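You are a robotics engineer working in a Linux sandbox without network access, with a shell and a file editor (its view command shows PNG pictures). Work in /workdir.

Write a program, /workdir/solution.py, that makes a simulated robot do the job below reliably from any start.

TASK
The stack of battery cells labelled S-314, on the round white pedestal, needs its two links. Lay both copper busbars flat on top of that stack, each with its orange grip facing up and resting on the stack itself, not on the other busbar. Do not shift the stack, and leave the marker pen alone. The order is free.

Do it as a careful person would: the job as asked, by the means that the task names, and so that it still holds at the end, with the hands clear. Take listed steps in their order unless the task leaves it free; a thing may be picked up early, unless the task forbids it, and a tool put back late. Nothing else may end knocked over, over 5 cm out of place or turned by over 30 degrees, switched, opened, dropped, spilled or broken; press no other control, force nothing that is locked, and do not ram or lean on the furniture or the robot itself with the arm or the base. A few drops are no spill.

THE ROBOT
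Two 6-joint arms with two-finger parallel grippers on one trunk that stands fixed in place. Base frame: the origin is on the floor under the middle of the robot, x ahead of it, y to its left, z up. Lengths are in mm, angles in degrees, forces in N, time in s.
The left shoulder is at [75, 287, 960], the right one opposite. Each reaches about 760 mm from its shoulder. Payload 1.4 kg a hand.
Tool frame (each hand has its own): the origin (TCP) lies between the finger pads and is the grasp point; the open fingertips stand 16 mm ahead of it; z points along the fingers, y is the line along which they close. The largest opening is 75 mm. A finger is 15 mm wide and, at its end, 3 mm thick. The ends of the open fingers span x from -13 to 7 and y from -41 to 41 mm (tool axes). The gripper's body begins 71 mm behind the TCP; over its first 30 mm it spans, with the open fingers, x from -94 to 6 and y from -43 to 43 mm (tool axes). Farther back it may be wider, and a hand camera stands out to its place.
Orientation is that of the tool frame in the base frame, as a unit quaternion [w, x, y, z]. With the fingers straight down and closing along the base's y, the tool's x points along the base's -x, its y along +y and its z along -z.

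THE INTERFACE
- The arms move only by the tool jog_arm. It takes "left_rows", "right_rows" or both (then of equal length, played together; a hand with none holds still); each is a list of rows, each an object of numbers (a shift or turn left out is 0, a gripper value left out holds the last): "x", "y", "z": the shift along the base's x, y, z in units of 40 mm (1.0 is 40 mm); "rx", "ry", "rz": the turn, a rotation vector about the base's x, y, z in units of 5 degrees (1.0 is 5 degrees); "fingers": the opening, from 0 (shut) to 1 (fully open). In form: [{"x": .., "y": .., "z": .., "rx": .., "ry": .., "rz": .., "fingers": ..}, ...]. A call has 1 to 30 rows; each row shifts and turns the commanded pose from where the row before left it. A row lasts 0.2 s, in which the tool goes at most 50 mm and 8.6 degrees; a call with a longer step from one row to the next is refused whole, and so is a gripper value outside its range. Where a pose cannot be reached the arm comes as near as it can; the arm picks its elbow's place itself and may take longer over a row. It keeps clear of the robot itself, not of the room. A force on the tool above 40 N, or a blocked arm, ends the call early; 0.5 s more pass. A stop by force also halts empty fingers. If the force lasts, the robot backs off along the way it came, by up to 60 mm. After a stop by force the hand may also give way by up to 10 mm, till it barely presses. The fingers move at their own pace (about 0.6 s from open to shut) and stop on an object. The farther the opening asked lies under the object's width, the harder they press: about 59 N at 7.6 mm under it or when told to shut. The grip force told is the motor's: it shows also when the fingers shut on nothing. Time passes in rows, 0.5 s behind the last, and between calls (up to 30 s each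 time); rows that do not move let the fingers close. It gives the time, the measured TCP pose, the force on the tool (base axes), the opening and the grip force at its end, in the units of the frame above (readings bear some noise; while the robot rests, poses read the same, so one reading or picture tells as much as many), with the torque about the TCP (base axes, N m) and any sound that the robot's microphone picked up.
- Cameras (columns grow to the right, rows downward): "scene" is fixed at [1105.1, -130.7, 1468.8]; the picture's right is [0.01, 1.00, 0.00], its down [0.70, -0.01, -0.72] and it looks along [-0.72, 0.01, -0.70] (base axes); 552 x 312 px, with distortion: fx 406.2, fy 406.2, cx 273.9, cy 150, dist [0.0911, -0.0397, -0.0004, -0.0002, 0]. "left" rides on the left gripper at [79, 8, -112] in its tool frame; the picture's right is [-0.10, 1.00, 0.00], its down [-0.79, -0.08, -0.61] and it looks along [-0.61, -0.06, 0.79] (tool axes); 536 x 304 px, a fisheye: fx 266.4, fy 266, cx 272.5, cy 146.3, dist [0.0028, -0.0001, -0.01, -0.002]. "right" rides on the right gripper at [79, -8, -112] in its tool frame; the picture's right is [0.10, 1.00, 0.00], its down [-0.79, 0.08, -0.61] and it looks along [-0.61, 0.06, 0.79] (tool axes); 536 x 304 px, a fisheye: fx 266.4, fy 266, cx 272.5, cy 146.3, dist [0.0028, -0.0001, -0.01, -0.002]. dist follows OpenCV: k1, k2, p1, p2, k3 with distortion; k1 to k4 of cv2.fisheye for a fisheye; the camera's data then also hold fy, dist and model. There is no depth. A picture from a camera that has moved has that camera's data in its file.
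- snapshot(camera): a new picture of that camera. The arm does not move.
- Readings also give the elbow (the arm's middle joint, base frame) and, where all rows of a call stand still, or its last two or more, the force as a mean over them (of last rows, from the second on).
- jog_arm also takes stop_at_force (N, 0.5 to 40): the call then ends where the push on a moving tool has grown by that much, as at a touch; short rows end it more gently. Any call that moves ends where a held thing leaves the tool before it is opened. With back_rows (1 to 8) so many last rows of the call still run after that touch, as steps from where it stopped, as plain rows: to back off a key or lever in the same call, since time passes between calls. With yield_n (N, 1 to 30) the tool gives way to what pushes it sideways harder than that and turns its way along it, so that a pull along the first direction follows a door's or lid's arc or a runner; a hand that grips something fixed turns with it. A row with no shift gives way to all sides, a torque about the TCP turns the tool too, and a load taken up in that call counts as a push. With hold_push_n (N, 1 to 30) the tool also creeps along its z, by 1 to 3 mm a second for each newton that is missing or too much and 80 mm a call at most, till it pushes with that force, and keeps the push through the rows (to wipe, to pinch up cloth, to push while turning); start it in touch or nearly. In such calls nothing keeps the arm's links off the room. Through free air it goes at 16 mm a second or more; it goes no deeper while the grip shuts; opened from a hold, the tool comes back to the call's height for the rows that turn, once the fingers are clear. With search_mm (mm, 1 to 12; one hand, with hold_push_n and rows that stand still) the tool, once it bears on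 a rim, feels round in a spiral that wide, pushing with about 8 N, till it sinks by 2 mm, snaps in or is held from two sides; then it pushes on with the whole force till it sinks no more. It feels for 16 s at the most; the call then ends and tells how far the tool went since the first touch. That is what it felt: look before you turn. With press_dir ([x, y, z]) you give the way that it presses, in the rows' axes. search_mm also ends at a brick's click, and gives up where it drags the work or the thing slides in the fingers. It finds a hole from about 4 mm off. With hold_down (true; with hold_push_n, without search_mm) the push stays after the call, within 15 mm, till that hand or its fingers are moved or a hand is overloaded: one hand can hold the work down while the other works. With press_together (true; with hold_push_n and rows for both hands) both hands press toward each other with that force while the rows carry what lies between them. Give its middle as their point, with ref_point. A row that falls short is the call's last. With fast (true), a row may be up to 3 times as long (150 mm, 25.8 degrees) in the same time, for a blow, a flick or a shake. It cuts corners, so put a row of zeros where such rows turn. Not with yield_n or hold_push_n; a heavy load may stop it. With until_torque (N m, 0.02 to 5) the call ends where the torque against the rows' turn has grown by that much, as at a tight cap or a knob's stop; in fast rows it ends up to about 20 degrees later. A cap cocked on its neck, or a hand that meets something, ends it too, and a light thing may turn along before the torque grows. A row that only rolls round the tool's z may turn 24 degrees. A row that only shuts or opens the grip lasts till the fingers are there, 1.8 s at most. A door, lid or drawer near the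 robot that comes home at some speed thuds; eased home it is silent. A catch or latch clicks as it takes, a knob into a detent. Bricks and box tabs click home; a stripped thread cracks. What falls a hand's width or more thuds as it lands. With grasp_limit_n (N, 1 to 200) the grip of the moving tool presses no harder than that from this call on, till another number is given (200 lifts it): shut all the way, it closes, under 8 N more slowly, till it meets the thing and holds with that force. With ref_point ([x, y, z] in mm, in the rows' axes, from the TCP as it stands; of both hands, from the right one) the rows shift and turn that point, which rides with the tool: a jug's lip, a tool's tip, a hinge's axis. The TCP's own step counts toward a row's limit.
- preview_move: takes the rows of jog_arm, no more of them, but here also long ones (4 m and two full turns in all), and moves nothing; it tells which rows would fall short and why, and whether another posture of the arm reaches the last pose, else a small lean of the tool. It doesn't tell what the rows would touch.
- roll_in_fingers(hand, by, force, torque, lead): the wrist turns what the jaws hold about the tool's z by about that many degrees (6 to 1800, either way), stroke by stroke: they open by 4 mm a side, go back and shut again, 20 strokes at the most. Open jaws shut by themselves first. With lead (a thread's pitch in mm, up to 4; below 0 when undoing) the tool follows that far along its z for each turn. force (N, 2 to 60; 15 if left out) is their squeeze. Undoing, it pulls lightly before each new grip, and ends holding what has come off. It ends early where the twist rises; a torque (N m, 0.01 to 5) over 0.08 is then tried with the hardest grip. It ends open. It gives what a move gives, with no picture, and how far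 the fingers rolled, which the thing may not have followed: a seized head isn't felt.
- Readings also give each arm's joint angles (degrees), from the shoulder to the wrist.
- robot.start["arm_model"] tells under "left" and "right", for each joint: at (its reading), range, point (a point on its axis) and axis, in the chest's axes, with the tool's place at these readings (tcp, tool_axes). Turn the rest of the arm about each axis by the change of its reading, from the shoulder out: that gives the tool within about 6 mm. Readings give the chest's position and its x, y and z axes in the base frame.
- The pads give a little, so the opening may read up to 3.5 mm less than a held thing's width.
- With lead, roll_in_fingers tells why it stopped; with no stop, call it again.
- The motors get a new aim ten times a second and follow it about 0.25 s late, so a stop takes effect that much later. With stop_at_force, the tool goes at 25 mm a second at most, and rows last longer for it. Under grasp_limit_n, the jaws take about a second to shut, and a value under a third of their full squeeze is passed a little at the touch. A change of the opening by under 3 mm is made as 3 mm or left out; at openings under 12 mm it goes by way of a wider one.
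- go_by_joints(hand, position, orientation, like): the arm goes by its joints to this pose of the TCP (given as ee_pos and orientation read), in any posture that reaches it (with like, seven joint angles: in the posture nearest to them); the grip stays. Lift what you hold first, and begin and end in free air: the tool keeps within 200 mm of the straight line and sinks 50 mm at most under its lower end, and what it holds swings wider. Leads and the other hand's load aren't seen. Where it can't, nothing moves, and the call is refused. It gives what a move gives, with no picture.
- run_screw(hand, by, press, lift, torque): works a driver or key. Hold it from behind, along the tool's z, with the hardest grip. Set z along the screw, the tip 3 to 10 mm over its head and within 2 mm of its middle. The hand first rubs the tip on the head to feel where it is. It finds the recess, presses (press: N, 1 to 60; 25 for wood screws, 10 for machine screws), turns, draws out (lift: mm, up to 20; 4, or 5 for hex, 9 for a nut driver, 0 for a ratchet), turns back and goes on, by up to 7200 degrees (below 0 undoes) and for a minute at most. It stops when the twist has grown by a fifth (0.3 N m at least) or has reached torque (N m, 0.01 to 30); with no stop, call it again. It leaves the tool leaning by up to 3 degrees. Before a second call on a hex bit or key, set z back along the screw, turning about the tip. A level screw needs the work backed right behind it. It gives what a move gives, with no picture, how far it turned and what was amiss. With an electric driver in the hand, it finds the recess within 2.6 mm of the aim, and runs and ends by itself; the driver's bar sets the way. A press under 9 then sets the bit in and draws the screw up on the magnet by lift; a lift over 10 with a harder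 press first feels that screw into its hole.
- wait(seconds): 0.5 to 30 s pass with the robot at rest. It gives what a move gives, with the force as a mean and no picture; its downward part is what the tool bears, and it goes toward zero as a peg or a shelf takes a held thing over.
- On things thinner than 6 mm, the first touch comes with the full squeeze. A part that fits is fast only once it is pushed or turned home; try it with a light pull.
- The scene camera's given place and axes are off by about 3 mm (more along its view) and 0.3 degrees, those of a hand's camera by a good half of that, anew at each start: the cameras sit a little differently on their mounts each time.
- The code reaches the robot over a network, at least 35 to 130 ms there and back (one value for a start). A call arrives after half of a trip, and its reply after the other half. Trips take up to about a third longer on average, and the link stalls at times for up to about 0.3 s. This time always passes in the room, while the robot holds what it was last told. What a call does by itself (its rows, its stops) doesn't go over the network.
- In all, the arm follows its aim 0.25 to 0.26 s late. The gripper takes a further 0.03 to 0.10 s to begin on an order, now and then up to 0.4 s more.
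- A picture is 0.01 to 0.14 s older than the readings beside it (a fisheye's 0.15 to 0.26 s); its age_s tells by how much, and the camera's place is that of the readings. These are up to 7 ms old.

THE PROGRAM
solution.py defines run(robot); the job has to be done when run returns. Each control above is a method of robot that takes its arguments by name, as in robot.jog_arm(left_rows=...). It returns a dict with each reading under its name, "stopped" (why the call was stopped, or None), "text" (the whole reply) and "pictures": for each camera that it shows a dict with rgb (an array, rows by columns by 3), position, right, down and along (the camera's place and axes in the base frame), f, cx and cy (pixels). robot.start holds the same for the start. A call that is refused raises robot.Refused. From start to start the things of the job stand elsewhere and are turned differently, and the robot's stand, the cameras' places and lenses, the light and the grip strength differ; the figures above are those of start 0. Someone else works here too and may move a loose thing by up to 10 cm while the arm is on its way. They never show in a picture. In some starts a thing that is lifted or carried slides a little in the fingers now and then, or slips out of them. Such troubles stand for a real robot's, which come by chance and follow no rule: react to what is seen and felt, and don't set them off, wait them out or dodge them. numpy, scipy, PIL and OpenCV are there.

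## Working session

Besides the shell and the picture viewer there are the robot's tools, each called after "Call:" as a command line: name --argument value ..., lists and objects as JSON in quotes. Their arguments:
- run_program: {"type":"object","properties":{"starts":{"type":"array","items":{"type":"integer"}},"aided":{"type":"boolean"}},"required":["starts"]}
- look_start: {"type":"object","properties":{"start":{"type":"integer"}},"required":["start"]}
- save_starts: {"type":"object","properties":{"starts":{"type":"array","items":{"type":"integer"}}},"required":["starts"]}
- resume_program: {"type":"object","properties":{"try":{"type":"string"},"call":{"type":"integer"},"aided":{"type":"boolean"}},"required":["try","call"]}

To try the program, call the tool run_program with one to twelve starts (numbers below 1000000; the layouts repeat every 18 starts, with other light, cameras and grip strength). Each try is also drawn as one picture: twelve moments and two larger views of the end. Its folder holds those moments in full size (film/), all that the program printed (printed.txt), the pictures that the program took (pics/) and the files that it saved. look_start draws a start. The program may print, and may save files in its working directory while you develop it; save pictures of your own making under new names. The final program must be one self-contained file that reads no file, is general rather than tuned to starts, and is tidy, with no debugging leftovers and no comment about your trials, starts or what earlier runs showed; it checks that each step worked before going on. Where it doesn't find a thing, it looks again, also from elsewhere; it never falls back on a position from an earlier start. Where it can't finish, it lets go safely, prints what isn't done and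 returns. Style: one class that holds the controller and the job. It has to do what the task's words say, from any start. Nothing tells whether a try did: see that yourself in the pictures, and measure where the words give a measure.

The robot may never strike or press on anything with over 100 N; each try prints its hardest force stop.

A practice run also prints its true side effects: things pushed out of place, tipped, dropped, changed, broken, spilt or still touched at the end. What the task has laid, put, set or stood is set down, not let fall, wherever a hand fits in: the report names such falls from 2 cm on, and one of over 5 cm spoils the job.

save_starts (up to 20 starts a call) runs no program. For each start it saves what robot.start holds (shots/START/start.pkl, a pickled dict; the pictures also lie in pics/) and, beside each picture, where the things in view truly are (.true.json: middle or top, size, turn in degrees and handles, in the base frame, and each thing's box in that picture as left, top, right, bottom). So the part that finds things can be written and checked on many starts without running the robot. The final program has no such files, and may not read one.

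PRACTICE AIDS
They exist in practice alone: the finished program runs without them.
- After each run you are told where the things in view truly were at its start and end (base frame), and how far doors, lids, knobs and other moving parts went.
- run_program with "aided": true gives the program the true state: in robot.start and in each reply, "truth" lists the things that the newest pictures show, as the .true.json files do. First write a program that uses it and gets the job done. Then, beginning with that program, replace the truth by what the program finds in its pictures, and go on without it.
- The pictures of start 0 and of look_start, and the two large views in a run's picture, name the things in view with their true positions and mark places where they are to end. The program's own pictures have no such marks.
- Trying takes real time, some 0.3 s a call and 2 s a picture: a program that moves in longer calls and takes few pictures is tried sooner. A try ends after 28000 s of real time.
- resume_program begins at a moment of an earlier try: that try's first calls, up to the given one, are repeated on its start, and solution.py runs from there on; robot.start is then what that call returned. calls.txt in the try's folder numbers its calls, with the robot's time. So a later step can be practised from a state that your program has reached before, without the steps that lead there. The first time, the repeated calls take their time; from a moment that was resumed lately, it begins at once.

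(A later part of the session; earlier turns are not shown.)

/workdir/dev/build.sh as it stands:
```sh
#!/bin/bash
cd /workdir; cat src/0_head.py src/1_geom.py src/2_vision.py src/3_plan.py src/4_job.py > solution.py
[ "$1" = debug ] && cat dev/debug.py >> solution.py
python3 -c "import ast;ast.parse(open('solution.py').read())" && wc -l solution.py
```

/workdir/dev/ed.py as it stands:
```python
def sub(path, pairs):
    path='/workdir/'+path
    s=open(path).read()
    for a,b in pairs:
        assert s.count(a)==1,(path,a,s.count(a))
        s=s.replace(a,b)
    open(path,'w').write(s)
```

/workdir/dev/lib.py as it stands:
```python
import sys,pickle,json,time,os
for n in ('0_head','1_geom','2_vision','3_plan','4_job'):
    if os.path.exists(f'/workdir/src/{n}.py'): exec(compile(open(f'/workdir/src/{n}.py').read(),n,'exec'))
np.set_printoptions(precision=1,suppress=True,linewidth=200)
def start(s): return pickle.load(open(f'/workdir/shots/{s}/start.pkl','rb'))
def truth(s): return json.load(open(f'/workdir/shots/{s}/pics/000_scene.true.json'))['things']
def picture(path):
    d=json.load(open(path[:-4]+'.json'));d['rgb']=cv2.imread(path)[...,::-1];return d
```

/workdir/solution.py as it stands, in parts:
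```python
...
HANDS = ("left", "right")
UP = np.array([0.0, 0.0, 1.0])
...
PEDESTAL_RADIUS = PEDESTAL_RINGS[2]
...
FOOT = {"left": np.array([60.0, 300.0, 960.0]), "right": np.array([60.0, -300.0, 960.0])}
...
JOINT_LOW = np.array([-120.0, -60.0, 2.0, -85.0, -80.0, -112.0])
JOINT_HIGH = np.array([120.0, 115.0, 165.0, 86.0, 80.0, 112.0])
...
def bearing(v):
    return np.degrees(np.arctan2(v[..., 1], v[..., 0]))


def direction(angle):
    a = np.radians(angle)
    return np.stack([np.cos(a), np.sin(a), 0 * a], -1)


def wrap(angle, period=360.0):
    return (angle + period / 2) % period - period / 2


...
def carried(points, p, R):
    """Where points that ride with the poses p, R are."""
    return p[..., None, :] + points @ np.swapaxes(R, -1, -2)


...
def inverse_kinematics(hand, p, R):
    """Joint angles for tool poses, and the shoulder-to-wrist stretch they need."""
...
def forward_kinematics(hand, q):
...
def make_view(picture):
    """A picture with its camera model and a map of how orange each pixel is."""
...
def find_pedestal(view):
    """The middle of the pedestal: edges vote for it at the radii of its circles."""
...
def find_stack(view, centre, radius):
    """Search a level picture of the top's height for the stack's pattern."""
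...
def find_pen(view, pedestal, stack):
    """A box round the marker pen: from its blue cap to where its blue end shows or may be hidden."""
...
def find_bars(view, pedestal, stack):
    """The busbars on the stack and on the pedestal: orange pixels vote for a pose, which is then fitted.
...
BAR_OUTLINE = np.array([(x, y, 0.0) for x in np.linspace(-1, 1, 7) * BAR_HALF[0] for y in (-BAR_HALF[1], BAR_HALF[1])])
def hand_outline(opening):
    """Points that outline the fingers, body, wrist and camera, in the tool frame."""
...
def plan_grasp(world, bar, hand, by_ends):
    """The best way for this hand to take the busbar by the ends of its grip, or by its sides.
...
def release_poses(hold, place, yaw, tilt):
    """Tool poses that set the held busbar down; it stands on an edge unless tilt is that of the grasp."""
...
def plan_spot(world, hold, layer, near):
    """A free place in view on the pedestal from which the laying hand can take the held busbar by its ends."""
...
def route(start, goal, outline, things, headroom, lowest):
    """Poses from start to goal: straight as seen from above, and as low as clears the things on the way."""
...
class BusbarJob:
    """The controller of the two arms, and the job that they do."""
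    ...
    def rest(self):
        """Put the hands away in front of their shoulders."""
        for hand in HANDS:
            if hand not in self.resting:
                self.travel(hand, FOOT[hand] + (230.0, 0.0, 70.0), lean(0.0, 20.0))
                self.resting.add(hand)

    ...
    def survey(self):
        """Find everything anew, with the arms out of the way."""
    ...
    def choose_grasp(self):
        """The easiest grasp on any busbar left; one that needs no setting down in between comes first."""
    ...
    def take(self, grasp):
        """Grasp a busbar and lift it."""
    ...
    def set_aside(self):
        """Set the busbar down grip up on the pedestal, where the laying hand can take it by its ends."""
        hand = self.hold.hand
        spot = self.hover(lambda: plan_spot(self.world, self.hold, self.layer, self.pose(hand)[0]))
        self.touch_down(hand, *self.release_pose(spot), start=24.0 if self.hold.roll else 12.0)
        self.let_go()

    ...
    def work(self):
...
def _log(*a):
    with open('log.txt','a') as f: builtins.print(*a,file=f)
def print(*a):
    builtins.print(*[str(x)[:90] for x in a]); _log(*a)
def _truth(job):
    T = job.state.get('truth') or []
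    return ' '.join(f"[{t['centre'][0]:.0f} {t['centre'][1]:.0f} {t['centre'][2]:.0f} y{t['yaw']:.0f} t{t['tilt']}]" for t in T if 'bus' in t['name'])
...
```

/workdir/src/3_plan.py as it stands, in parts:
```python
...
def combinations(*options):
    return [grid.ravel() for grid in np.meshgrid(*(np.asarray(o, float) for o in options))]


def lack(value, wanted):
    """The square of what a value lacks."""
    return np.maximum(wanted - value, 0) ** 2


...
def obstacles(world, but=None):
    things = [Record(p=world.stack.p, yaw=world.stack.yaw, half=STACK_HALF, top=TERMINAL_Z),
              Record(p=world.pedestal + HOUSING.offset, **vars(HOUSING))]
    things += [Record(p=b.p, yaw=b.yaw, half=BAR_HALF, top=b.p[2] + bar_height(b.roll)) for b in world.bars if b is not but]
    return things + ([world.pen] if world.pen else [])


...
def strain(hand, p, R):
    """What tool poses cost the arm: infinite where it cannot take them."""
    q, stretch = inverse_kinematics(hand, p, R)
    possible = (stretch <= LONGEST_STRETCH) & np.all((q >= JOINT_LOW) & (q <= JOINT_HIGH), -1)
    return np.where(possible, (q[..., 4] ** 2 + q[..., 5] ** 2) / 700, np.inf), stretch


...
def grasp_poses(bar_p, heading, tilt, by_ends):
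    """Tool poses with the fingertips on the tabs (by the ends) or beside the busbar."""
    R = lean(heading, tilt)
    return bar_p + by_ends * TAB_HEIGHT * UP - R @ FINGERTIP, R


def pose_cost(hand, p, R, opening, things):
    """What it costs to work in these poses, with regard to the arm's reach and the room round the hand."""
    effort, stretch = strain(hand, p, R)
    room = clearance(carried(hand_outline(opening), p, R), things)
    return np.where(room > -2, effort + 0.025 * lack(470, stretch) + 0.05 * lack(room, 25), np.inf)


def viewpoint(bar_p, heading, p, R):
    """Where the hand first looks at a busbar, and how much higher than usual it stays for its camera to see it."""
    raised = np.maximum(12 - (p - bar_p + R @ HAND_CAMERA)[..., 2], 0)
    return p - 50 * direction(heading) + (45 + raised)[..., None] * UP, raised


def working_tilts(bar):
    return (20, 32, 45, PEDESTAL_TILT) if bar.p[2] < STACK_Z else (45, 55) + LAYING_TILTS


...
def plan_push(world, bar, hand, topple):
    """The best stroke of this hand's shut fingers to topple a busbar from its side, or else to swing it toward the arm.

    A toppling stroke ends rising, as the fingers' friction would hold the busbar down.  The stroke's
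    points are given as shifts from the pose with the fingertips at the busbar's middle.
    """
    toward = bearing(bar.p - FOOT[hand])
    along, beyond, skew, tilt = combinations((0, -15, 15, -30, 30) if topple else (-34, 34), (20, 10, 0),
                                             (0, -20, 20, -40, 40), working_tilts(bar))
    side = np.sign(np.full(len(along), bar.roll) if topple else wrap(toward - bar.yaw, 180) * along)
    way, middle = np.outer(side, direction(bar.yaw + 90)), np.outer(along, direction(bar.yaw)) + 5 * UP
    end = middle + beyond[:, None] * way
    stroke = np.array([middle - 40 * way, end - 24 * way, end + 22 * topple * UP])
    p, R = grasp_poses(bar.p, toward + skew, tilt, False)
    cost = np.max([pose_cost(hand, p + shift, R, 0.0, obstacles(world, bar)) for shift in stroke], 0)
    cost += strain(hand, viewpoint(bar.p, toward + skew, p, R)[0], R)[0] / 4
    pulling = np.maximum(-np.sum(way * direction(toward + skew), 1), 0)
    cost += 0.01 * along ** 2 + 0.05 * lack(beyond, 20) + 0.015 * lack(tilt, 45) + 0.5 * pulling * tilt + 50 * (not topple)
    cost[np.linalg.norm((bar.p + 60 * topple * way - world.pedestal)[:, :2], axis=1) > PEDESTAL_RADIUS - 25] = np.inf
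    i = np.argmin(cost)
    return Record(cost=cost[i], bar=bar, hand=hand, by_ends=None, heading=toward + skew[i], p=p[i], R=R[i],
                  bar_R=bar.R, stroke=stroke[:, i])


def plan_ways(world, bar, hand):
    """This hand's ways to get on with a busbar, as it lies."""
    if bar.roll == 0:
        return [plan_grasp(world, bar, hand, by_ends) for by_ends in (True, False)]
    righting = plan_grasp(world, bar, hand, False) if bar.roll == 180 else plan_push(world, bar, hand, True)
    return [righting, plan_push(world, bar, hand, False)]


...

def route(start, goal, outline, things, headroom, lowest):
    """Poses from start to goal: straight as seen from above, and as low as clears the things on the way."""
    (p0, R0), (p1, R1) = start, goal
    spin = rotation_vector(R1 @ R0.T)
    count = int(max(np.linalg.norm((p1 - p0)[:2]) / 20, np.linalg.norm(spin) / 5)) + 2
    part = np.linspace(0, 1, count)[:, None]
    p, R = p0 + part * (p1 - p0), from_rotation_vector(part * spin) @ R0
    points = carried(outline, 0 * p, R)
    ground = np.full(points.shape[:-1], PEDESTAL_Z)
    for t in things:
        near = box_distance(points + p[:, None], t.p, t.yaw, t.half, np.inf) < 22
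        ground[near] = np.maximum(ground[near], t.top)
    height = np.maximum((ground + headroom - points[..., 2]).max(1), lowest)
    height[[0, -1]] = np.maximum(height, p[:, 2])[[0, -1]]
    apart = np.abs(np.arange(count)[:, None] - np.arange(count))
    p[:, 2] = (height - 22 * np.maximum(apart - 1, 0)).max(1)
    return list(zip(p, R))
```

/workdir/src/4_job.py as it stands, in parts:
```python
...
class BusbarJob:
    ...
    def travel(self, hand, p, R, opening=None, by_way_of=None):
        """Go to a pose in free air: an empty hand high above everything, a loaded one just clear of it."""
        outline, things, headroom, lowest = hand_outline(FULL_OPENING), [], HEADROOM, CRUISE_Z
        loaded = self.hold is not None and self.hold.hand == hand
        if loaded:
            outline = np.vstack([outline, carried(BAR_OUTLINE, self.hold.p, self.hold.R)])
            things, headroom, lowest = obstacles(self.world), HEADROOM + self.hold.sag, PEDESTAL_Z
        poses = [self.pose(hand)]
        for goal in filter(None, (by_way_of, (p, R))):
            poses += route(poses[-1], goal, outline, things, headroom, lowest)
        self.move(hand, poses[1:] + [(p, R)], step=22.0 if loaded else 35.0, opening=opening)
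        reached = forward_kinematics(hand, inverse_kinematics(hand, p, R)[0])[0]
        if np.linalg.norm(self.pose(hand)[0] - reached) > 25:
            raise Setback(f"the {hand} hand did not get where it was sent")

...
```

Call:
resume_program --try "016_start22" --call 53 --aided true

```text
start 22: the program ran to its end; ended at 205 s after 75 calls; force stops 0; side effects: none; picture: runs/025_start22/film.png
truly, at the start (base frame, mm): copper busbar middle [655.0, -211.0, 777.0], turned -141.0 degrees; cell stack middle [808.0, -135.0, 818.0], turned 45.0 degrees; copper busbar middle [579.0, -5.0, 777.0], turned 84.0 degrees
truly, at the end (base frame, mm): copper busbar middle [772.0, -169.0, 873.0], turned 130.0 degrees; cell stack middle [808.0, -135.0, 818.0], turned 45.0 degrees; copper busbar middle [799.0, -139.0, 868.0], turned 118.0 degrees
Not done: 1 of the two busbars not seen lying on the stack (it took too many tries).
```

Call:
resume_program --try "016_start4" --call 148 --aided true

```text
start 4: the program ran to its end; ended at 290 s after 26 calls; force stops 0; side effects: copper busbar was let fall 5 cm into its place; picture: runs/026_start4/film.png
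truly, at the start (base frame, mm): copper busbar middle [655.0, -211.0, 777.0], turned -141.0 degrees; cell stack middle [808.0, -135.0, 818.0], turned 45.0 degrees; copper busbar middle [579.0, -5.0, 777.0], turned 84.0 degrees
truly, at the end (base frame, mm): copper busbar middle [802.0, -136.0, 868.0], turned 124.0 degrees; cell stack middle [808.0, -135.0, 818.0], turned 45.0 degrees; copper busbar middle [573.0, -167.0, 777.0], turned 167.0 degrees
Not done: 1 of the two busbars not seen lying on the stack (it took too many tries).
```

```bash
cd /workdir; for r in 025_start22 026_start4; do echo == $r; grep "push\|choose" runs/$r/log.txt | head -8 | cut -c1-190; done; grep "move/push" runs/02[56]*/cmd.txt | cut -c24-140
```

```text
== 025_start22
96 choose_grasp right ends=None cost 15 head -8 tilt 45 layer right [637 -180 782 y-178 t90] [799 -139 868 y118 t0]
111 push [ -2.1  39.9   5.   -0.2   4.    5.    1.  -20.   27. ] [634 -210 777 y178 t0] [799 -139 868 y118 t0]
117 choose_grasp right ends=False cost 14 head -1 tilt 45 layer right [634 -210 777 y178 t0] [799 -139 868 y118 t0]
151 choose_grasp right ends=True cost 5 head 415 tilt 45 layer right [619 -190 777 y144 t0] [799 -139 868 y118 t0]
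== 026_start4
221 choose_grasp right ends=None cost 29 head -22 tilt 45 layer right [802 -136 868 y124 t0] [596 -128 782 y129 t90]
238 push [ 30.6  25.8   5.    3.1   2.6   5.  -15.3 -12.9  27. ] [802 -136 868 y124 t0] [587 -136 782 y138 t90]
244 choose_grasp left ends=None cost 25 head -40 tilt 49 layer right [802 -136 868 y124 t0] [587 -136 782 y138 t90]
261 push [  3.1  49.9   5.  -20.2  22.5   5.  -35.8   4.2  27. ] [802 -136 868 y124 t0] [582 -142 782 y155 t90]
269 choose_grasp right ends=None cost 19 head -23 tilt 45 layer right [802 -136 868 y124 t0] [582 -142 782 y155 t90]
285 push [ 16.5  36.5   5.    1.6   3.6   5.   -8.2 -18.2  27. ] [802 -136 868 y124 t0] [573 -167 777 y167 t0]
t:108 move/push/step/work right p [ 633.1 -170.8  786.5] lead [ 3.  -3.8  6.3] q [ 16.5  54.5  79.5   2.2 -18.2 -18.4
t:111 move/push/step/work right p [ 632.2 -195.6  841.5] lead [ 4.9  0.1 13. ] q [ 13.8  47.1  79.7   8.9 -16.4 -16.5
:235 move/push/step/work right p [ 610.9 -116.4  785.9] lead [-2.6 -4.7 -1.3] q [ 24.9  56.2  75.8   9.9 -33.  -41.9]
:238 move/push/step/work right p [ 589.3 -134.1  841.3] lead [ 6.   2.1 11.8] q [ 23.9  44.6  83.7  13.5 -31.8 -41.2]
:258 move/push/step/work left p [ 561.7 -107.2  788.2] lead [-0.1 -4.1 11.4] q [-38.6  65.7  58.    8.4  -1.7  -0.1] 
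:261 move/push/step/work left p [ 546.  -124.7  843.4] lead [ 0.9 -3.6 15.4] q [-41.1  60.9  54.5  17.1   0.    1.4] 
:282 move/push/step/work right p [ 584.4 -132.9  786.4] lead [ 2.8 -1.9  4.6] q [ 23.6  51.1  83.6  10.5 -29.3 -39.8]
:285 move/push/step/work right p [ 571.2 -156.8  841.5] lead [ 6.   1.8 11.4] q [ 21.4  40.8  88.1  15.6 -27.5 -37.7]
```

```bash
cd /workdir; cat > /tmp/e5.py <<'E'
exec(open('/workdir/dev/ed.py').read())
s=open('/workdir/src/3_plan.py').read()
a=s.index('    toward = bearing(bar.p - FOOT[hand])\n'); b=s.index('def plan_ways')
s=s[:a]+'''    toward = bearing(bar.p - FOOT[hand])
    along, short, skew, tilt = combinations((0, -15, 15, -30, 30) if topple else (-34, 34), (0, 10, 20, 30),
                                            (0, -20, 20, -40, 40), working_tilts(bar))
    heading, side = toward + skew, np.full(len(along), bar.roll) if topple else wrap(toward - bar.yaw, 180) * along
    way = np.outer(np.sign(side), direction(bar.yaw + 90))
    middle = np.outer(along + 8 * np.cos(np.radians(heading - bar.yaw)), direction(bar.yaw)) + 5 * UP
    end = middle + (32 - short[:, None]) * way
    stroke = np.array([middle - 40 * way, end - 28 * way, end + 22 * topple * UP])
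    p, R = grasp_poses(bar.p, heading, tilt, False)
    cost = np.max([pose_cost(hand, p + shift, R, 0.0, obstacles(world, bar)) for shift in stroke], 0)
    cost += strain(hand, viewpoint(bar.p, heading, p, R)[0], R)[0] / 4
    pulling = np.maximum(-np.sum(way * direction(heading), 1), 0)
    cost += 0.01 * along ** 2 + 0.05 * short ** 2 + 0.015 * lack(tilt, 45) + 0.5 * pulling * tilt + 50 * (not topple)
    cost[np.linalg.norm((bar.p + 70 * topple * way - world.pedestal)[:, :2], axis=1) > PEDESTAL_RADIUS - 20] = np.inf
    i = np.argmin(cost)
    return Record(cost=cost[i], bar=bar, hand=hand, by_ends=None, heading=heading[i], p=p[i], R=R[i],
                  bar_R=bar.R, stroke=stroke[:, i])


'''+s[b:]
open('/workdir/src/3_plan.py','w').write(s)
E
python3 /tmp/e5.py; dev/build.sh debug; echo 'MOST_STEPS = 2' >> solution.py
```

```text
1308 solution.py
```

Call:
resume_program --try "016_start4" --call 148 --aided true

```text
start 4: the program ran to its end; ended at 266 s after 17 calls; force stops 0; side effects: none; picture: runs/027_start4/film.png
truly, at the start (base frame, mm): copper busbar middle [655.0, -211.0, 777.0], turned -141.0 degrees; cell stack middle [808.0, -135.0, 818.0], turned 45.0 degrees; copper busbar middle [579.0, -5.0, 777.0], turned 84.0 degrees
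truly, at the end (base frame, mm): copper busbar middle [802.0, -136.0, 868.0], turned 124.0 degrees; cell stack middle [808.0, -135.0, 818.0], turned 45.0 degrees; copper busbar middle [557.0, -183.0, 777.0], turned 163.0 degrees
Not done: 1 of the two busbars not seen lying on the stack (it took too many tries).
```

```bash
cd /workdir; for r in 027_start4; do echo == $r; grep "push\|choose\|sight" runs/$r/log.txt | head -8 | cut -c1-190; done; grep "move/push" runs/027*/cmd.txt | cut -c1-140
```

```text
== 027_start4
221 choose_grasp right ends=None cost 29 head -22 tilt 45 layer right [802 -136 868 y124 t0] [596 -128 782 y129 t90]
228 sight d[16.1  2.4 -9.8] E[ 3.3 -2.8 -4. ] miss[-65.2 -12.   54.6] r90 m0.10 str407 [802 -136 868 y124 t0] [596 -128 782 y129 t90]
239 push [ 35.2  20.4   5.    1.5  -8.    5.  -19.9 -26.1  27. ] [802 -136 868 y124 t0] [578 -143 782 y140 t90]
244 choose_grasp right ends=None cost 25 head -23 tilt 45 layer right [802 -136 868 y124 t0] [578 -143 782 y140 t90]
250 sight d[ 4.5  5.9 -5.7] E[ 1.9  0.4 -1.4] miss[-55.8  -9.9  46.5] r90 m0.06 str386 [802 -136 868 y124 t0] [578 -143 782 y140 t90]
261 push [ 31.3  26.1   5.    3.4  -8.    5.  -14.3 -29.6  27. ] [802 -136 868 y124 t0] [557 -183 777 y163 t0]
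236 move/push/step/work right p [ 607.7 -127.8  785.6] lead [-1.7 -3.8 -0.9] q [ 23.8  54.4  79.9   6.8 -31.9 -40.7] qa-q [ 0.2 -0.7  1.5] F
239 move/push/step/work right p [ 582.7 -146.9  839.2] lead [ 6.4  0.9 13.1] q [ 22.7  42.3  88.5  10.3 -30.5 -39.9] qa-q [-0.6 -1.5  0.7] F
258 move/push/step/work right p [ 579.5 -145.5  786.1] lead [ 2.  -1.3  6.1] q [ 22.7  49.4  87.    8.4 -29.4 -38.9] qa-q [-0.5 -0.5  0.6] F
261 move/push/step/work right p [ 559.2 -169.   841.4] lead [ 5.2  1.6 10.6] q [ 20.6  37.9  93.4  13.1 -27.4 -37.2] qa-q [-0.5 -1.1  0.5] F
```

```bash
cd /workdir; cat > dev/stage_flip.py <<'E'

def run(robot):
    global locate_bar
    job = BusbarJob(robot); job.survey(); w = job.world
    job.choose_grasp()
    gs = []
    for b in w.bars:
        b.roll = 180
        gs += [plan_grasp(w, b, h, False) for h in HANDS]
        b.roll = 0
    job.take(min(gs, key=lambda g: g.cost))
    real = locate_bar
    locate_bar = lambda v, p, R, roll, *a: real(v, p, R, 0, *a)
    job.hold.roll = 180
    job.set_aside()
    locate_bar = real
    job.rest()
    _log('STAGED', _truth(job))
    job.work()
E
dev/build.sh debug; cat dev/stage_flip.py >> solution.py
cat > dev/t6.py <<'E'
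exec(open('/workdir/dev/lib.py').read())
for s in map(int,sys.argv[1:]):
    v=make_view(start(s)['pictures']['scene']);ped=find_pedestal(v);st=find_stack(v,ped,330)
    w=Record(view=v,pedestal=ped,stack=st,pen=find_pen(v,ped,st),bars=find_bars(v,ped,st),failures=[])
    for b in w.bars:
        b.roll=180
        for h in HANDS:
            g=plan_grasp(w,b,h,False)
            if not np.isfinite(g.cost): continue
            hold=Record(hand=g.hand,by_ends=False,roll=180,p=(b.p-g.p)@g.R,R=g.R.T@g.bar_R);w3=Record(**vars(w));w3.bars=[x for x in w.bars if x is not b]
            sp=plan_spot(w3,hold,'right',b.p)
            if not np.isfinite(sp.cost): print(s,h,'NO SPOT');continue
            p,R=release_poses(hold,sp.p,sp.yaw,sp.tilt)
            out=np.vstack([hand_outline(75),carried(BAR_OUTLINE,hold.p,hold.R)])
            r=route((g.p+35*UP,g.R),(p+35*UP,R),out,obstacles(w3),35,770)
            q,st_=inverse_kinematics(h,np.array([a for a,_ in r]),np.array([a for _,a in r]))
            over=np.maximum(q-JOINT_HIGH,JOINT_LOW-q).max(0)
            print(s,h,f'g{g.cost:.0f} spot {sp.p[:2]} y{sp.yaw} c{sp.cost:.0f} q{q[-1].round()} over{np.maximum(over,0).round()} str{st_.max():.0f} zmax {max(a[2] for a,_ in r):.0f} low {carried(hand_outline(43),p,R)[:,2].min()-770:.0f}')
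        b.roll=0
E
python3 dev/t6.py 0 1 2 3 4 5 6 7 8 9 10 11
```

```text
1308 solution.py
0 left g30 spot [496.  52.] y84.0 c40 q[ -7.  57.  78.  44. -67.  92.] over[0. 0. 0. 0. 0. 0.] str458 zmax 887 low 9
0 right g10 spot [496. -88.] y132.0 c34 q[ 50.  65.  62.  70. -66.  71.] over[0. 0. 0. 0. 0. 0.] str521 zmax 886 low 9
1 left g14 spot [540.   4.] y84.0 c48 q[-11.  66.  60.  42. -66. 104.] over[0. 0. 0. 0. 0. 0.] str495 zmax 886 low 9
1 right g11 spot [540. -36.] y144.0 c40 q[ 50.  63.  66.  41. -67. 101.] over[0. 0. 0. 0. 0. 0.] str541 zmax 881 low 9
1 left g9 spot [500. -36.] y204.0 c108 q[ -58.   60.   74.   28.   66. -110.] over[0. 0. 0. 0. 0. 0.] str464 zmax 880 low 9
2 left g26 spot [496.  12.] y84.0 c111 q[-11.  44.  73.  51. -66. 103.] over[0. 0. 0. 0. 0. 0.] str482 zmax 993 low 14
2 right g66 spot [ 576. -148.] y264.0 c43 q[ -5.  64.  59.  55.  63. -92.] over[0. 0. 0. 0. 0. 0.] str528 zmax 955 low 23
2 left g10 spot [516. -48.] y204.0 c69 q[ -57.   64.   66.   31.   65. -112.] over[0. 0. 0. 0. 0. 0.] str497 zmax 884 low 9
2 right g56 spot [496. -48.] y288.0 c34 q[  7.  63.  67.  55.  68. -73.] over[0. 0. 0. 0. 0. 0.] str462 zmax 885 low -0
3 left g10 spot [544.   4.] y84.0 c56 q[-11.  67.  58.  43. -66. 103.] over[0. 0. 0. 0. 0. 0.] str509 zmax 880 low 9
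3 right g57 spot [504. -56.] y288.0 c29 q[  6.  65.  62.  60.  68. -71.] over[0. 0. 0. 0. 0. 0.] str472 zmax 885 low -0
3 left g45 spot [524.  24.] y84.0 c44 q[-10.  62.  67.  42. -67.  99.] over[0. 0. 0. 0. 0. 0.] str470 zmax 887 low 9
3 right g24 spot [ 564. -156.] y264.0 c38 q[ -6.  64.  65.  52.  67. -90.] over[0. 0. 0. 0. 0. 0.] str472 zmax 879 low 9
4 left g60 spot [496.  -4.] y84.0 c52 q[-13.  68.  57.  60. -68.  97.] over[ 0.  0.  0.  0.  0. 66.] str496 zmax 878 low -0
4 right g25 spot [ 536. -104.] y132.0 c34 q[ 45.  65.  61.  60. -67.  83.] over[0. 0. 0. 0. 0. 0.] str513 zmax 887 low 9
4 right g12 spot [ 576. -144.] y264.0 c37 q[ -4.  65.  61.  50.  67. -94.] over[0. 0. 0. 0. 0. 0.] str542 zmax 881 low 9
5 left g58 spot [500.   8.] y72.0 c40 q[-12.  62.  69.  42. -68.  86.] over[0. 0. 0. 0. 0. 0.] str482 zmax 885 low -0
5 right g11 spot [520. -32.] y144.0 c38 q[ 52.  62.  67.  45. -67.  96.] over[0. 0. 0. 0. 0. 0.] str497 zmax 885 low 9
5 left g70 spot [580.   8.] y84.0 c74 q[-10.  64.  65.  21. -64. 110.] over[0. 0. 0. 0. 0. 0.] str534 zmax 890 low 5
5 right g55 spot [540. -52.] y276.0 c42 q[  6.  67.  55.  58.  63. -91.] over[0. 0. 0. 0. 0. 0.] str544 zmax 885 low 17
6 left g14 spot [460.  40.] y84.0 c53 q[ -9.  49.  93.  31. -67.  97.] over[0. 0. 0. 0. 0. 0.] str428 zmax 885 low 9
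6 right g14 spot [ 520. -100.] y132.0 c30 q[ 46.  65.  62.  63. -67.  79.] over[0. 0. 0. 0. 0. 0.] str505 zmax 881 low 9
6 left g24 spot [500.  60.] y84.0 c38 q[ -6.  59.  75.  47. -67.  89.] over[0. 0. 0. 1. 0. 0.] str556 zmax 875 low 9
6 right g20 spot [ 560. -140.] y264.0 c39 q[ -4.  61.  70.  45.  67. -95.] over[ 0.  0.  0.  0.  0. 67.] str495 zmax 892 low 9
7 left g27 spot [484.  76.] y84.0 c48 q[ -4.  56.  80.  49. -67.  84.] over[0. 0. 0. 0. 0. 0.] str486 zmax 880 low 9
7 left g24 spot [464. 176.] y108.0 c83 q[ 10.  36. 121.   5. -66. 109.] over[0. 0. 0. 0. 0. 0.] str412 zmax 881 low 9
8 left g47 spot [496.  16.] y72.0 c40 q[-11.  61.  70.  44. -68.  83.] over[0. 0. 0. 0. 0. 0.] str499 zmax 885 low -0
8 right g30 spot [496.  -4.] y144.0 c37 q[ 56.  66.  56.  63. -63.  86.] over[0. 0. 0. 0. 0. 0.] str544 zmax 891 low 23
8 left g61 spot [476.  36.] y72.0 c40 q[ -9.  55.  80.  43. -64.  80.] over[0. 0. 0. 0. 0. 0.] str490 zmax 886 low 8
8 right g9 spot [ 516. -104.] y276.0 c30 q[  0.  66.  60.  67.  66. -75.] over[0. 0. 0. 0. 0. 0.] str487 zmax 884 low 9
9 left g38 spot [504.  72.] y84.0 c72 q[ -4.  60.  72.  53. -67.  85.] over[0. 0. 0. 1. 0. 0.] str537 zmax 972 low 9
9 left g70 spot [524. -28.] y72.0 c55 q[-15.  67.  57.  40. -67.  94.] over[0. 0. 0. 0. 0. 0.] str510 zmax 885 low -0
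9 right g10 spot [544. -28.] y144.0 c43 q[ 50.  66.  61.  44. -67. 100.] over[0. 0. 0. 0. 0. 0.] str529 zmax 885 low 9
10 left g69 spot [472.  32.] y72.0 c42 q[-10.  54.  82.  41. -64.  82.] over[0. 0. 0. 0. 0. 0.] str511 zmax 899 low 8
10 right g11 spot [512. -88.] y132.0 c32 q[ 48.  67.  58.  69. -66.  75.] over[0. 0. 0. 0. 0. 0.] str538 zmax 883 low 9
10 left g63 spot [472.  52.] y84.0 c39 q[ -7.  64.  65.  70. -67.  81.] over[ 0.  0.  0.  0.  0. 68.] str496 zmax 877 low -0
10 right g26 spot [492. -88.] y132.0 c31 q[ 50.  65.  62.  71. -66.  70.] over[0. 0. 0. 0. 0. 0.] str514 zmax 887 low 9
11 left g10 spot [496. -44.] y204.0 c59 q[ -59.   61.   70.   32.   66. -108.] over[0. 0. 0. 0. 0. 0.] str490 zmax 884 low 9
11 right g59 spot [496. -64.] y288.0 c26 q[  5.  64.  65.  60.  68. -68.] over[0. 0. 0. 0. 0. 0.] str488 zmax 885 low -0
11 left g20 spot [456.  56.] y72.0 c50 q[ -7.  65.  63.  76. -65.  64.] over[0. 0. 0. 0. 0. 0.] str470 zmax 887 low 9
11 right g10 spot [ 556. -164.] y264.0 c53 q[ -7.  63.  67.  53.  67. -87.] over[0. 0. 0. 0. 0. 0.] str463 zmax 896 low 9
```

```bash
cd /workdir; cat > /tmp/e6.py <<'E'
exec(open('/workdir/dev/ed.py').read())
sub('src/3_plan.py',[
('''def route(start, goal, outline, things, headroom, lowest):
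    """Poses from start to goal: straight as seen from above, and as low as clears the things on the way."""
''','''def route(hand, start, goal, outline, things, headroom, lowest):
    """Poses from start to goal, as low as clears the things on the way.

    Seen from above the way is straight, unless the hand turns so far that the joints have to lead.
    """
'''),
('''    points = carried(outline, 0 * p, R)
''','''    if np.linalg.norm(spin) > 100:
        q0, q1 = (inverse_kinematics(hand, *pose)[0] for pose in (start, goal))
        p, R = map(np.array, zip(*(forward_kinematics(hand, q) for q in q0 + part * (q1 - q0))))
    points = carried(outline, 0 * p, R)
'''),
])
sub('src/4_job.py',[('route(poses[-1], goal','route(hand, poses[-1], goal')])
E
python3 /tmp/e6.py; sed -i 's/r=route((/r=route(h,(/' dev/t6.py; python3 dev/t6.py 0 2 4 6 9 10 | cut -d' ' -f1,2,12- | cut -c1-100; dev/build.sh debug; cat dev/stage_flip.py >> solution.py
```

```text
0 left  57.  78.  44. -67.  92.] over[0. 0. 0. 0. 0. 0.] str473 zmax 886 low 9
0 right 65.  62.  70. -66.  71.] over[0. 0. 0. 0. 0. 0.] str472 zmax 884 low 9
2 left 44.  73.  51. -66. 103.] over[0. 0. 0. 0. 0. 0.] str449 zmax 993 low 14
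2 right  64.  59.  55.  63. -92.] over[0. 0. 0. 0. 0. 0.] str549 zmax 967 low 23
2 left  64.   66.   31.   65. -112.] over[0. 0. 0. 0. 0. 0.] str464 zmax 881 low 9
2 right  63.  67.  55.  68. -73.] over[0. 0. 0. 0. 0. 0.] str479 zmax 887 low -0
4 left 68.  57.  60. -68.  97.] over[0. 0. 0. 0. 0. 0.] str497 zmax 876 low -0
4 right  65.  61.  60. -67.  83.] over[0. 0. 0. 0. 0. 0.] str505 zmax 887 low 9
4 right  65.  61.  50.  67. -94.] over[0. 0. 0. 0. 0. 0.] str473 zmax 878 low 9
6 left  49.  93.  31. -67.  97.] over[0. 0. 0. 0. 0. 0.] str410 zmax 885 low 9
6 right  65.  62.  63. -67.  79.] over[0. 0. 0. 0. 0. 0.] str470 zmax 878 low 9
6 left  59.  75.  47. -67.  89.] over[0. 0. 0. 0. 0. 0.] str479 zmax 876 low 9
6 right  61.  70.  45.  67. -95.] over[0. 0. 0. 0. 0. 0.] str497 zmax 899 low 9
9 left  60.  72.  53. -67.  85.] over[0. 0. 0. 0. 0. 0.] str495 zmax 979 low 9
9 left  57.  40. -67.  94.] over[0. 0. 0. 0. 0. 0.] str514 zmax 885 low -0
9 right 66.  61.  44. -67. 100.] over[0. 0. 0. 0. 0. 0.] str474 zmax 882 low 9
10 left 54.  82.  41. -64.  82.] over[0. 0. 0. 0. 0. 0.] str500 zmax 897 low 8
10 right 67.  58.  69. -66.  75.] over[0. 0. 0. 0. 0. 0.] str484 zmax 881 low 9
10 left  64.  65.  70. -67.  81.] over[0. 0. 0. 0. 0. 0.] str496 zmax 876 low -0
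10 right 65.  62.  71. -66.  70.] over[0. 0. 0. 0. 0. 0.] str502 zmax 887 low 9
1314 solution.py
```

Call:
run_program --starts '[0,7]' --aided true

```text
start 0: the program ran to its end; ended at 274 s after 193 calls; force stops 0; side effects: none; picture: runs/028_start0/film.png
truly, at the start (base frame, mm): copper busbar middle [622.0, -148.0, 777.0], turned 113.0 degrees; cell stack middle [767.0, -100.0, 818.0], turned 161.0 degrees; copper busbar middle [506.0, 136.0, 777.0], turned 58.0 degrees
truly, at the end (base frame, mm): copper busbar middle [757.0, -97.0, 868.0], turned 81.0 degrees; cell stack middle [767.0, -100.0, 818.0], turned 161.0 degrees; copper busbar middle [712.0, -83.0, 873.0], turned -103.0 degrees
Setback: the busbar lies another way up than it seemed from afar.
Setback: the busbar lies another way up than it seemed from afar.
Setback: stopped in row 5 (right hand): the held thing left the tool; the commanded pose i
Both busbars lie on the stack.

start 7: the program ran to its end; ended at 272 s after 180 calls; force stops 0; side effects: none; picture: runs/028_start7/film.png
truly, at the start (base frame, mm): copper busbar middle [530.0, 72.0, 777.0], turned -60.0 degrees; cell stack middle [681.0, -62.0, 818.0], turned 80.0 degrees; copper busbar middle [596.0, 107.0, 777.0], turned 158.0 degrees
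truly, at the end (base frame, mm): copper busbar middle [695.0, -76.0, 871.0], turned -115.0 degrees; cell stack middle [681.0, -62.0, 818.0], turned 80.0 degrees; copper busbar middle [667.0, -43.0, 871.0], turned -118.0 degrees
Setback: the busbar lies another way up than it seemed from afar.
Setback: stopped in row 9 (left hand): the held thing left the tool; the commanded pose is
Setback: stopped in row 5 (left hand): the held thing left the tool; the commanded pose is
Setback: the busbar lies another way up than it seemed from afar.
Both busbars lie on the stack.
```

```bash
cd /workdir && ls && wc -l src/*.py && cat src/0_head.py src/1_geom.py
```

```text
dev
m0.png
m1.png
m2.png
ov.png
pics
runs
shots
solution.py
src
src_v1
src_v2
start0
   56 src/0_head.py
   85 src/1_geom.py
  382 src/2_vision.py
  272 src/3_plan.py
  471 src/4_job.py
 1266 total
"""Lay both copper busbars flat, grip up, on the cell stack on the pedestal.

The scene camera finds the pedestal, the stack, the busbars and the pen, and
checks each laying; the hand cameras guide each grasp.  The stack can stand at
the very end of the arms' reach, so the hand works leaning forward and holds a
busbar by the ends of its grip.  A busbar that the laying arm cannot take that
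way is first set down on the pedestal where it can.  One that has slipped and
come to lie on its side or its back is turned grip up again.

Lengths are in mm and angles in degrees.  A busbar's pose is that of the middle
of its footprint, with x along it and z up; its roll about x is 0 for grip up.
"""
from types import SimpleNamespace as Record

import cv2
import numpy as np
from scipy.spatial.transform import Rotation

HANDS = ("left", "right")
UP = np.array([0.0, 0.0, 1.0])

# The work.
PEDESTAL_Z = 770.0
PEDESTAL_RINGS = (187.0, 265.0, 358.0)      # steel ring inside, outside, rim
PEDESTAL_RADIUS = PEDESTAL_RINGS[2]
STACK_HALF = np.array([75.0, 60.0])
CELL_Z, TERMINAL_Z = 861.0, 866.0           # a raised row of terminals runs across each end of the top
STACK_Z = (CELL_Z + TERMINAL_Z) / 2
TERMINAL_ROW = (44.5, 66.5)                 # from the stack's middle
BAR_HALF = np.array([45.0, 12.5])
GRIP_HALF = np.array([22.0, 12.5])
BAR_HEIGHT = 14.0
TAB_HEIGHT = 2.5                            # also that of the centre of mass
ROLLS = (0, 90, -90, 180)                   # the ways in which a busbar can lie
PEN_HEIGHT = 20.0
HOUSING = Record(offset=np.array([-190.0, 390.0, 0.0]), yaw=17.0, half=(215.0, 85.0), top=960.0)    # by the pedestal

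# The arms.  Joints: swing, shoulder, elbow, wrist pitch, wrist yaw, roll.
FOOT = {"left": np.array([60.0, 300.0, 960.0]), "right": np.array([60.0, -300.0, 960.0])}
SHOULDER_OUT, UPPER_ARM, FOREARM, FOREARM_KINK, WRIST_LINK = 20.0, 264.0, 252.24, 13.76, 74.0
WRIST_TO_TCP = np.array([44.0, 0.0, 166.3])
JOINT_LOW = np.array([-120.0, -60.0, 2.0, -85.0, -80.0, -112.0])
JOINT_HIGH = np.array([120.0, 115.0, 165.0, 86.0, 80.0, 112.0])
LONGEST_STRETCH = 509.0                     # shoulder to wrist, the elbow still a little bent
FINGERS_DOWN = np.diag([-1.0, 1.0, -1.0])
FINGERTIP = np.array([7.0, 0.0, 16.0])      # its lower corner, in the tool frame
HAND_CAMERA = np.array([79.0, 0.0, -112.0])
FULL_OPENING, EMPTY_WIDTH = 75.0, 1.0
PEDESTAL_TILT = 49.0                        # leaning farther, the camera would touch the pedestal
LAYING_TILTS = (66.0, 70.0, 74.0, 78.0, 82.0)
OVERTURN = 112.0                            # tipped this far onto its end, an upturned busbar falls grip up
OPENING = {True: 70.0, False: 56.0}         # for a grasp by the grip's ends, or by its sides
CRUISE_Z = 1000.0                           # an empty hand travels above everything
HEADROOM = 35.0                             # a loaded one this far above what it passes
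CROWDED = 90.0                              # at this cost of the second slot, the first busbar is laid anew
MOST_STEPS = 30


def turn(axes, angles):
    """Rotation matrices for intrinsic turns; angles may carry leading axes."""
    angles = np.asarray(angles, float)
    lead = angles.shape if len(axes) == 1 else angles.shape[:-1]
    flat = Rotation.from_euler(axes, angles.reshape(-1, len(axes)), degrees=True)
    return flat.as_matrix().reshape(*lead, 3, 3)


def rotation_vector(R):
    return Rotation.from_matrix(R).as_rotvec(degrees=True)


def from_rotation_vector(v):
    return Rotation.from_rotvec(v, degrees=True).as_matrix()


def lean(heading, tilt):
    """Tool axes with the fingers leaning by tilt from straight down toward heading."""
    return turn("ZY", np.stack(np.broadcast_arrays(heading, -np.asarray(tilt)), -1)) @ FINGERS_DOWN


def tilt_of(R):
    return np.degrees(np.arccos(np.clip(-R[2, 2], -1, 1)))


def bearing(v):
    return np.degrees(np.arctan2(v[..., 1], v[..., 0]))


def direction(angle):
    a = np.radians(angle)
    return np.stack([np.cos(a), np.sin(a), 0 * a], -1)


def wrap(angle, period=360.0):
    return (angle + period / 2) % period - period / 2


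def box(half_x, half_y, z0, z1):
    return np.array([[a * half_x, b * half_y, z] for a in (-1, 1) for b in (-1, 1) for z in (z0, z1)])


def carried(points, p, R):
    """Where points that ride with the poses p, R are."""
    return p[..., None, :] + points @ np.swapaxes(R, -1, -2)


def box_distance(points, centre, yaw, half, top):
    """Signed distance of points from an upright box that reaches up to top."""
    d, e = points - centre, direction(yaw)
    u = np.abs(d[..., 0] * e[..., 0] + d[..., 1] * e[..., 1]) - half[0]
    v = np.abs(d[..., 1] * e[..., 0] - d[..., 0] * e[..., 1]) - half[1]
    w = points[..., 2] - top
    outside = np.sqrt(np.maximum(u, 0) ** 2 + np.maximum(v, 0) ** 2 + np.maximum(w, 0) ** 2)
    return outside + np.minimum(np.maximum(np.maximum(u, v), w), 0)


def inverse_kinematics(hand, p, R):
    """Joint angles for tool poses, and the shoulder-to-wrist stretch they need."""
    wrist = p - R @ WRIST_TO_TCP - FOOT[hand]
    swing = bearing(wrist)
    Q = turn("Z", -swing) @ R @ FINGERS_DOWN
    pitch = np.arctan2(-Q[..., 0, 2], Q[..., 2, 2])
    yaw = np.arcsin(np.clip(-Q[..., 1, 2], -1, 1))
    roll = np.arctan2(Q[..., 1, 0], Q[..., 1, 1])
    out = np.hypot(wrist[..., 0], wrist[..., 1]) - SHOULDER_OUT - WRIST_LINK * np.sin(pitch)
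    up = wrist[..., 2] + WRIST_LINK * np.cos(pitch)
    stretch = np.hypot(out, up)
    span = np.clip(stretch, 100.0, LONGEST_STRETCH)
    bend = np.arccos((span ** 2 - UPPER_ARM ** 2 - FOREARM ** 2) / (2 * UPPER_ARM * FOREARM))
    shoulder = np.arctan2(out, up) - np.arctan2(FOREARM * np.sin(bend), UPPER_ARM + FOREARM * np.cos(bend))
    shoulder, elbow, pitch = np.degrees(shoulder), np.degrees(bend) + FOREARM_KINK, np.degrees(pitch)
    joints = [swing, shoulder, elbow, 180 - pitch - shoulder - elbow, np.degrees(yaw), np.degrees(roll)]
    return np.stack(joints, -1), stretch


def forward_kinematics(hand, q):
    pitch = 180 - q[1] - q[2] - q[3]
    a = np.radians([q[1], q[1] + q[2] - FOREARM_KINK, 180 - pitch])
    links = np.array([UPPER_ARM, FOREARM, WRIST_LINK])
    wrist = FOOT[hand] + (SHOULDER_OUT + links @ np.sin(a)) * direction(q[0]) + (links @ np.cos(a)) * UP
    R = turn("Z", q[0]) @ turn("YXZ", [-pitch, q[4], q[5]]) @ FINGERS_DOWN
    return wrist + R @ WRIST_TO_TCP, R
```

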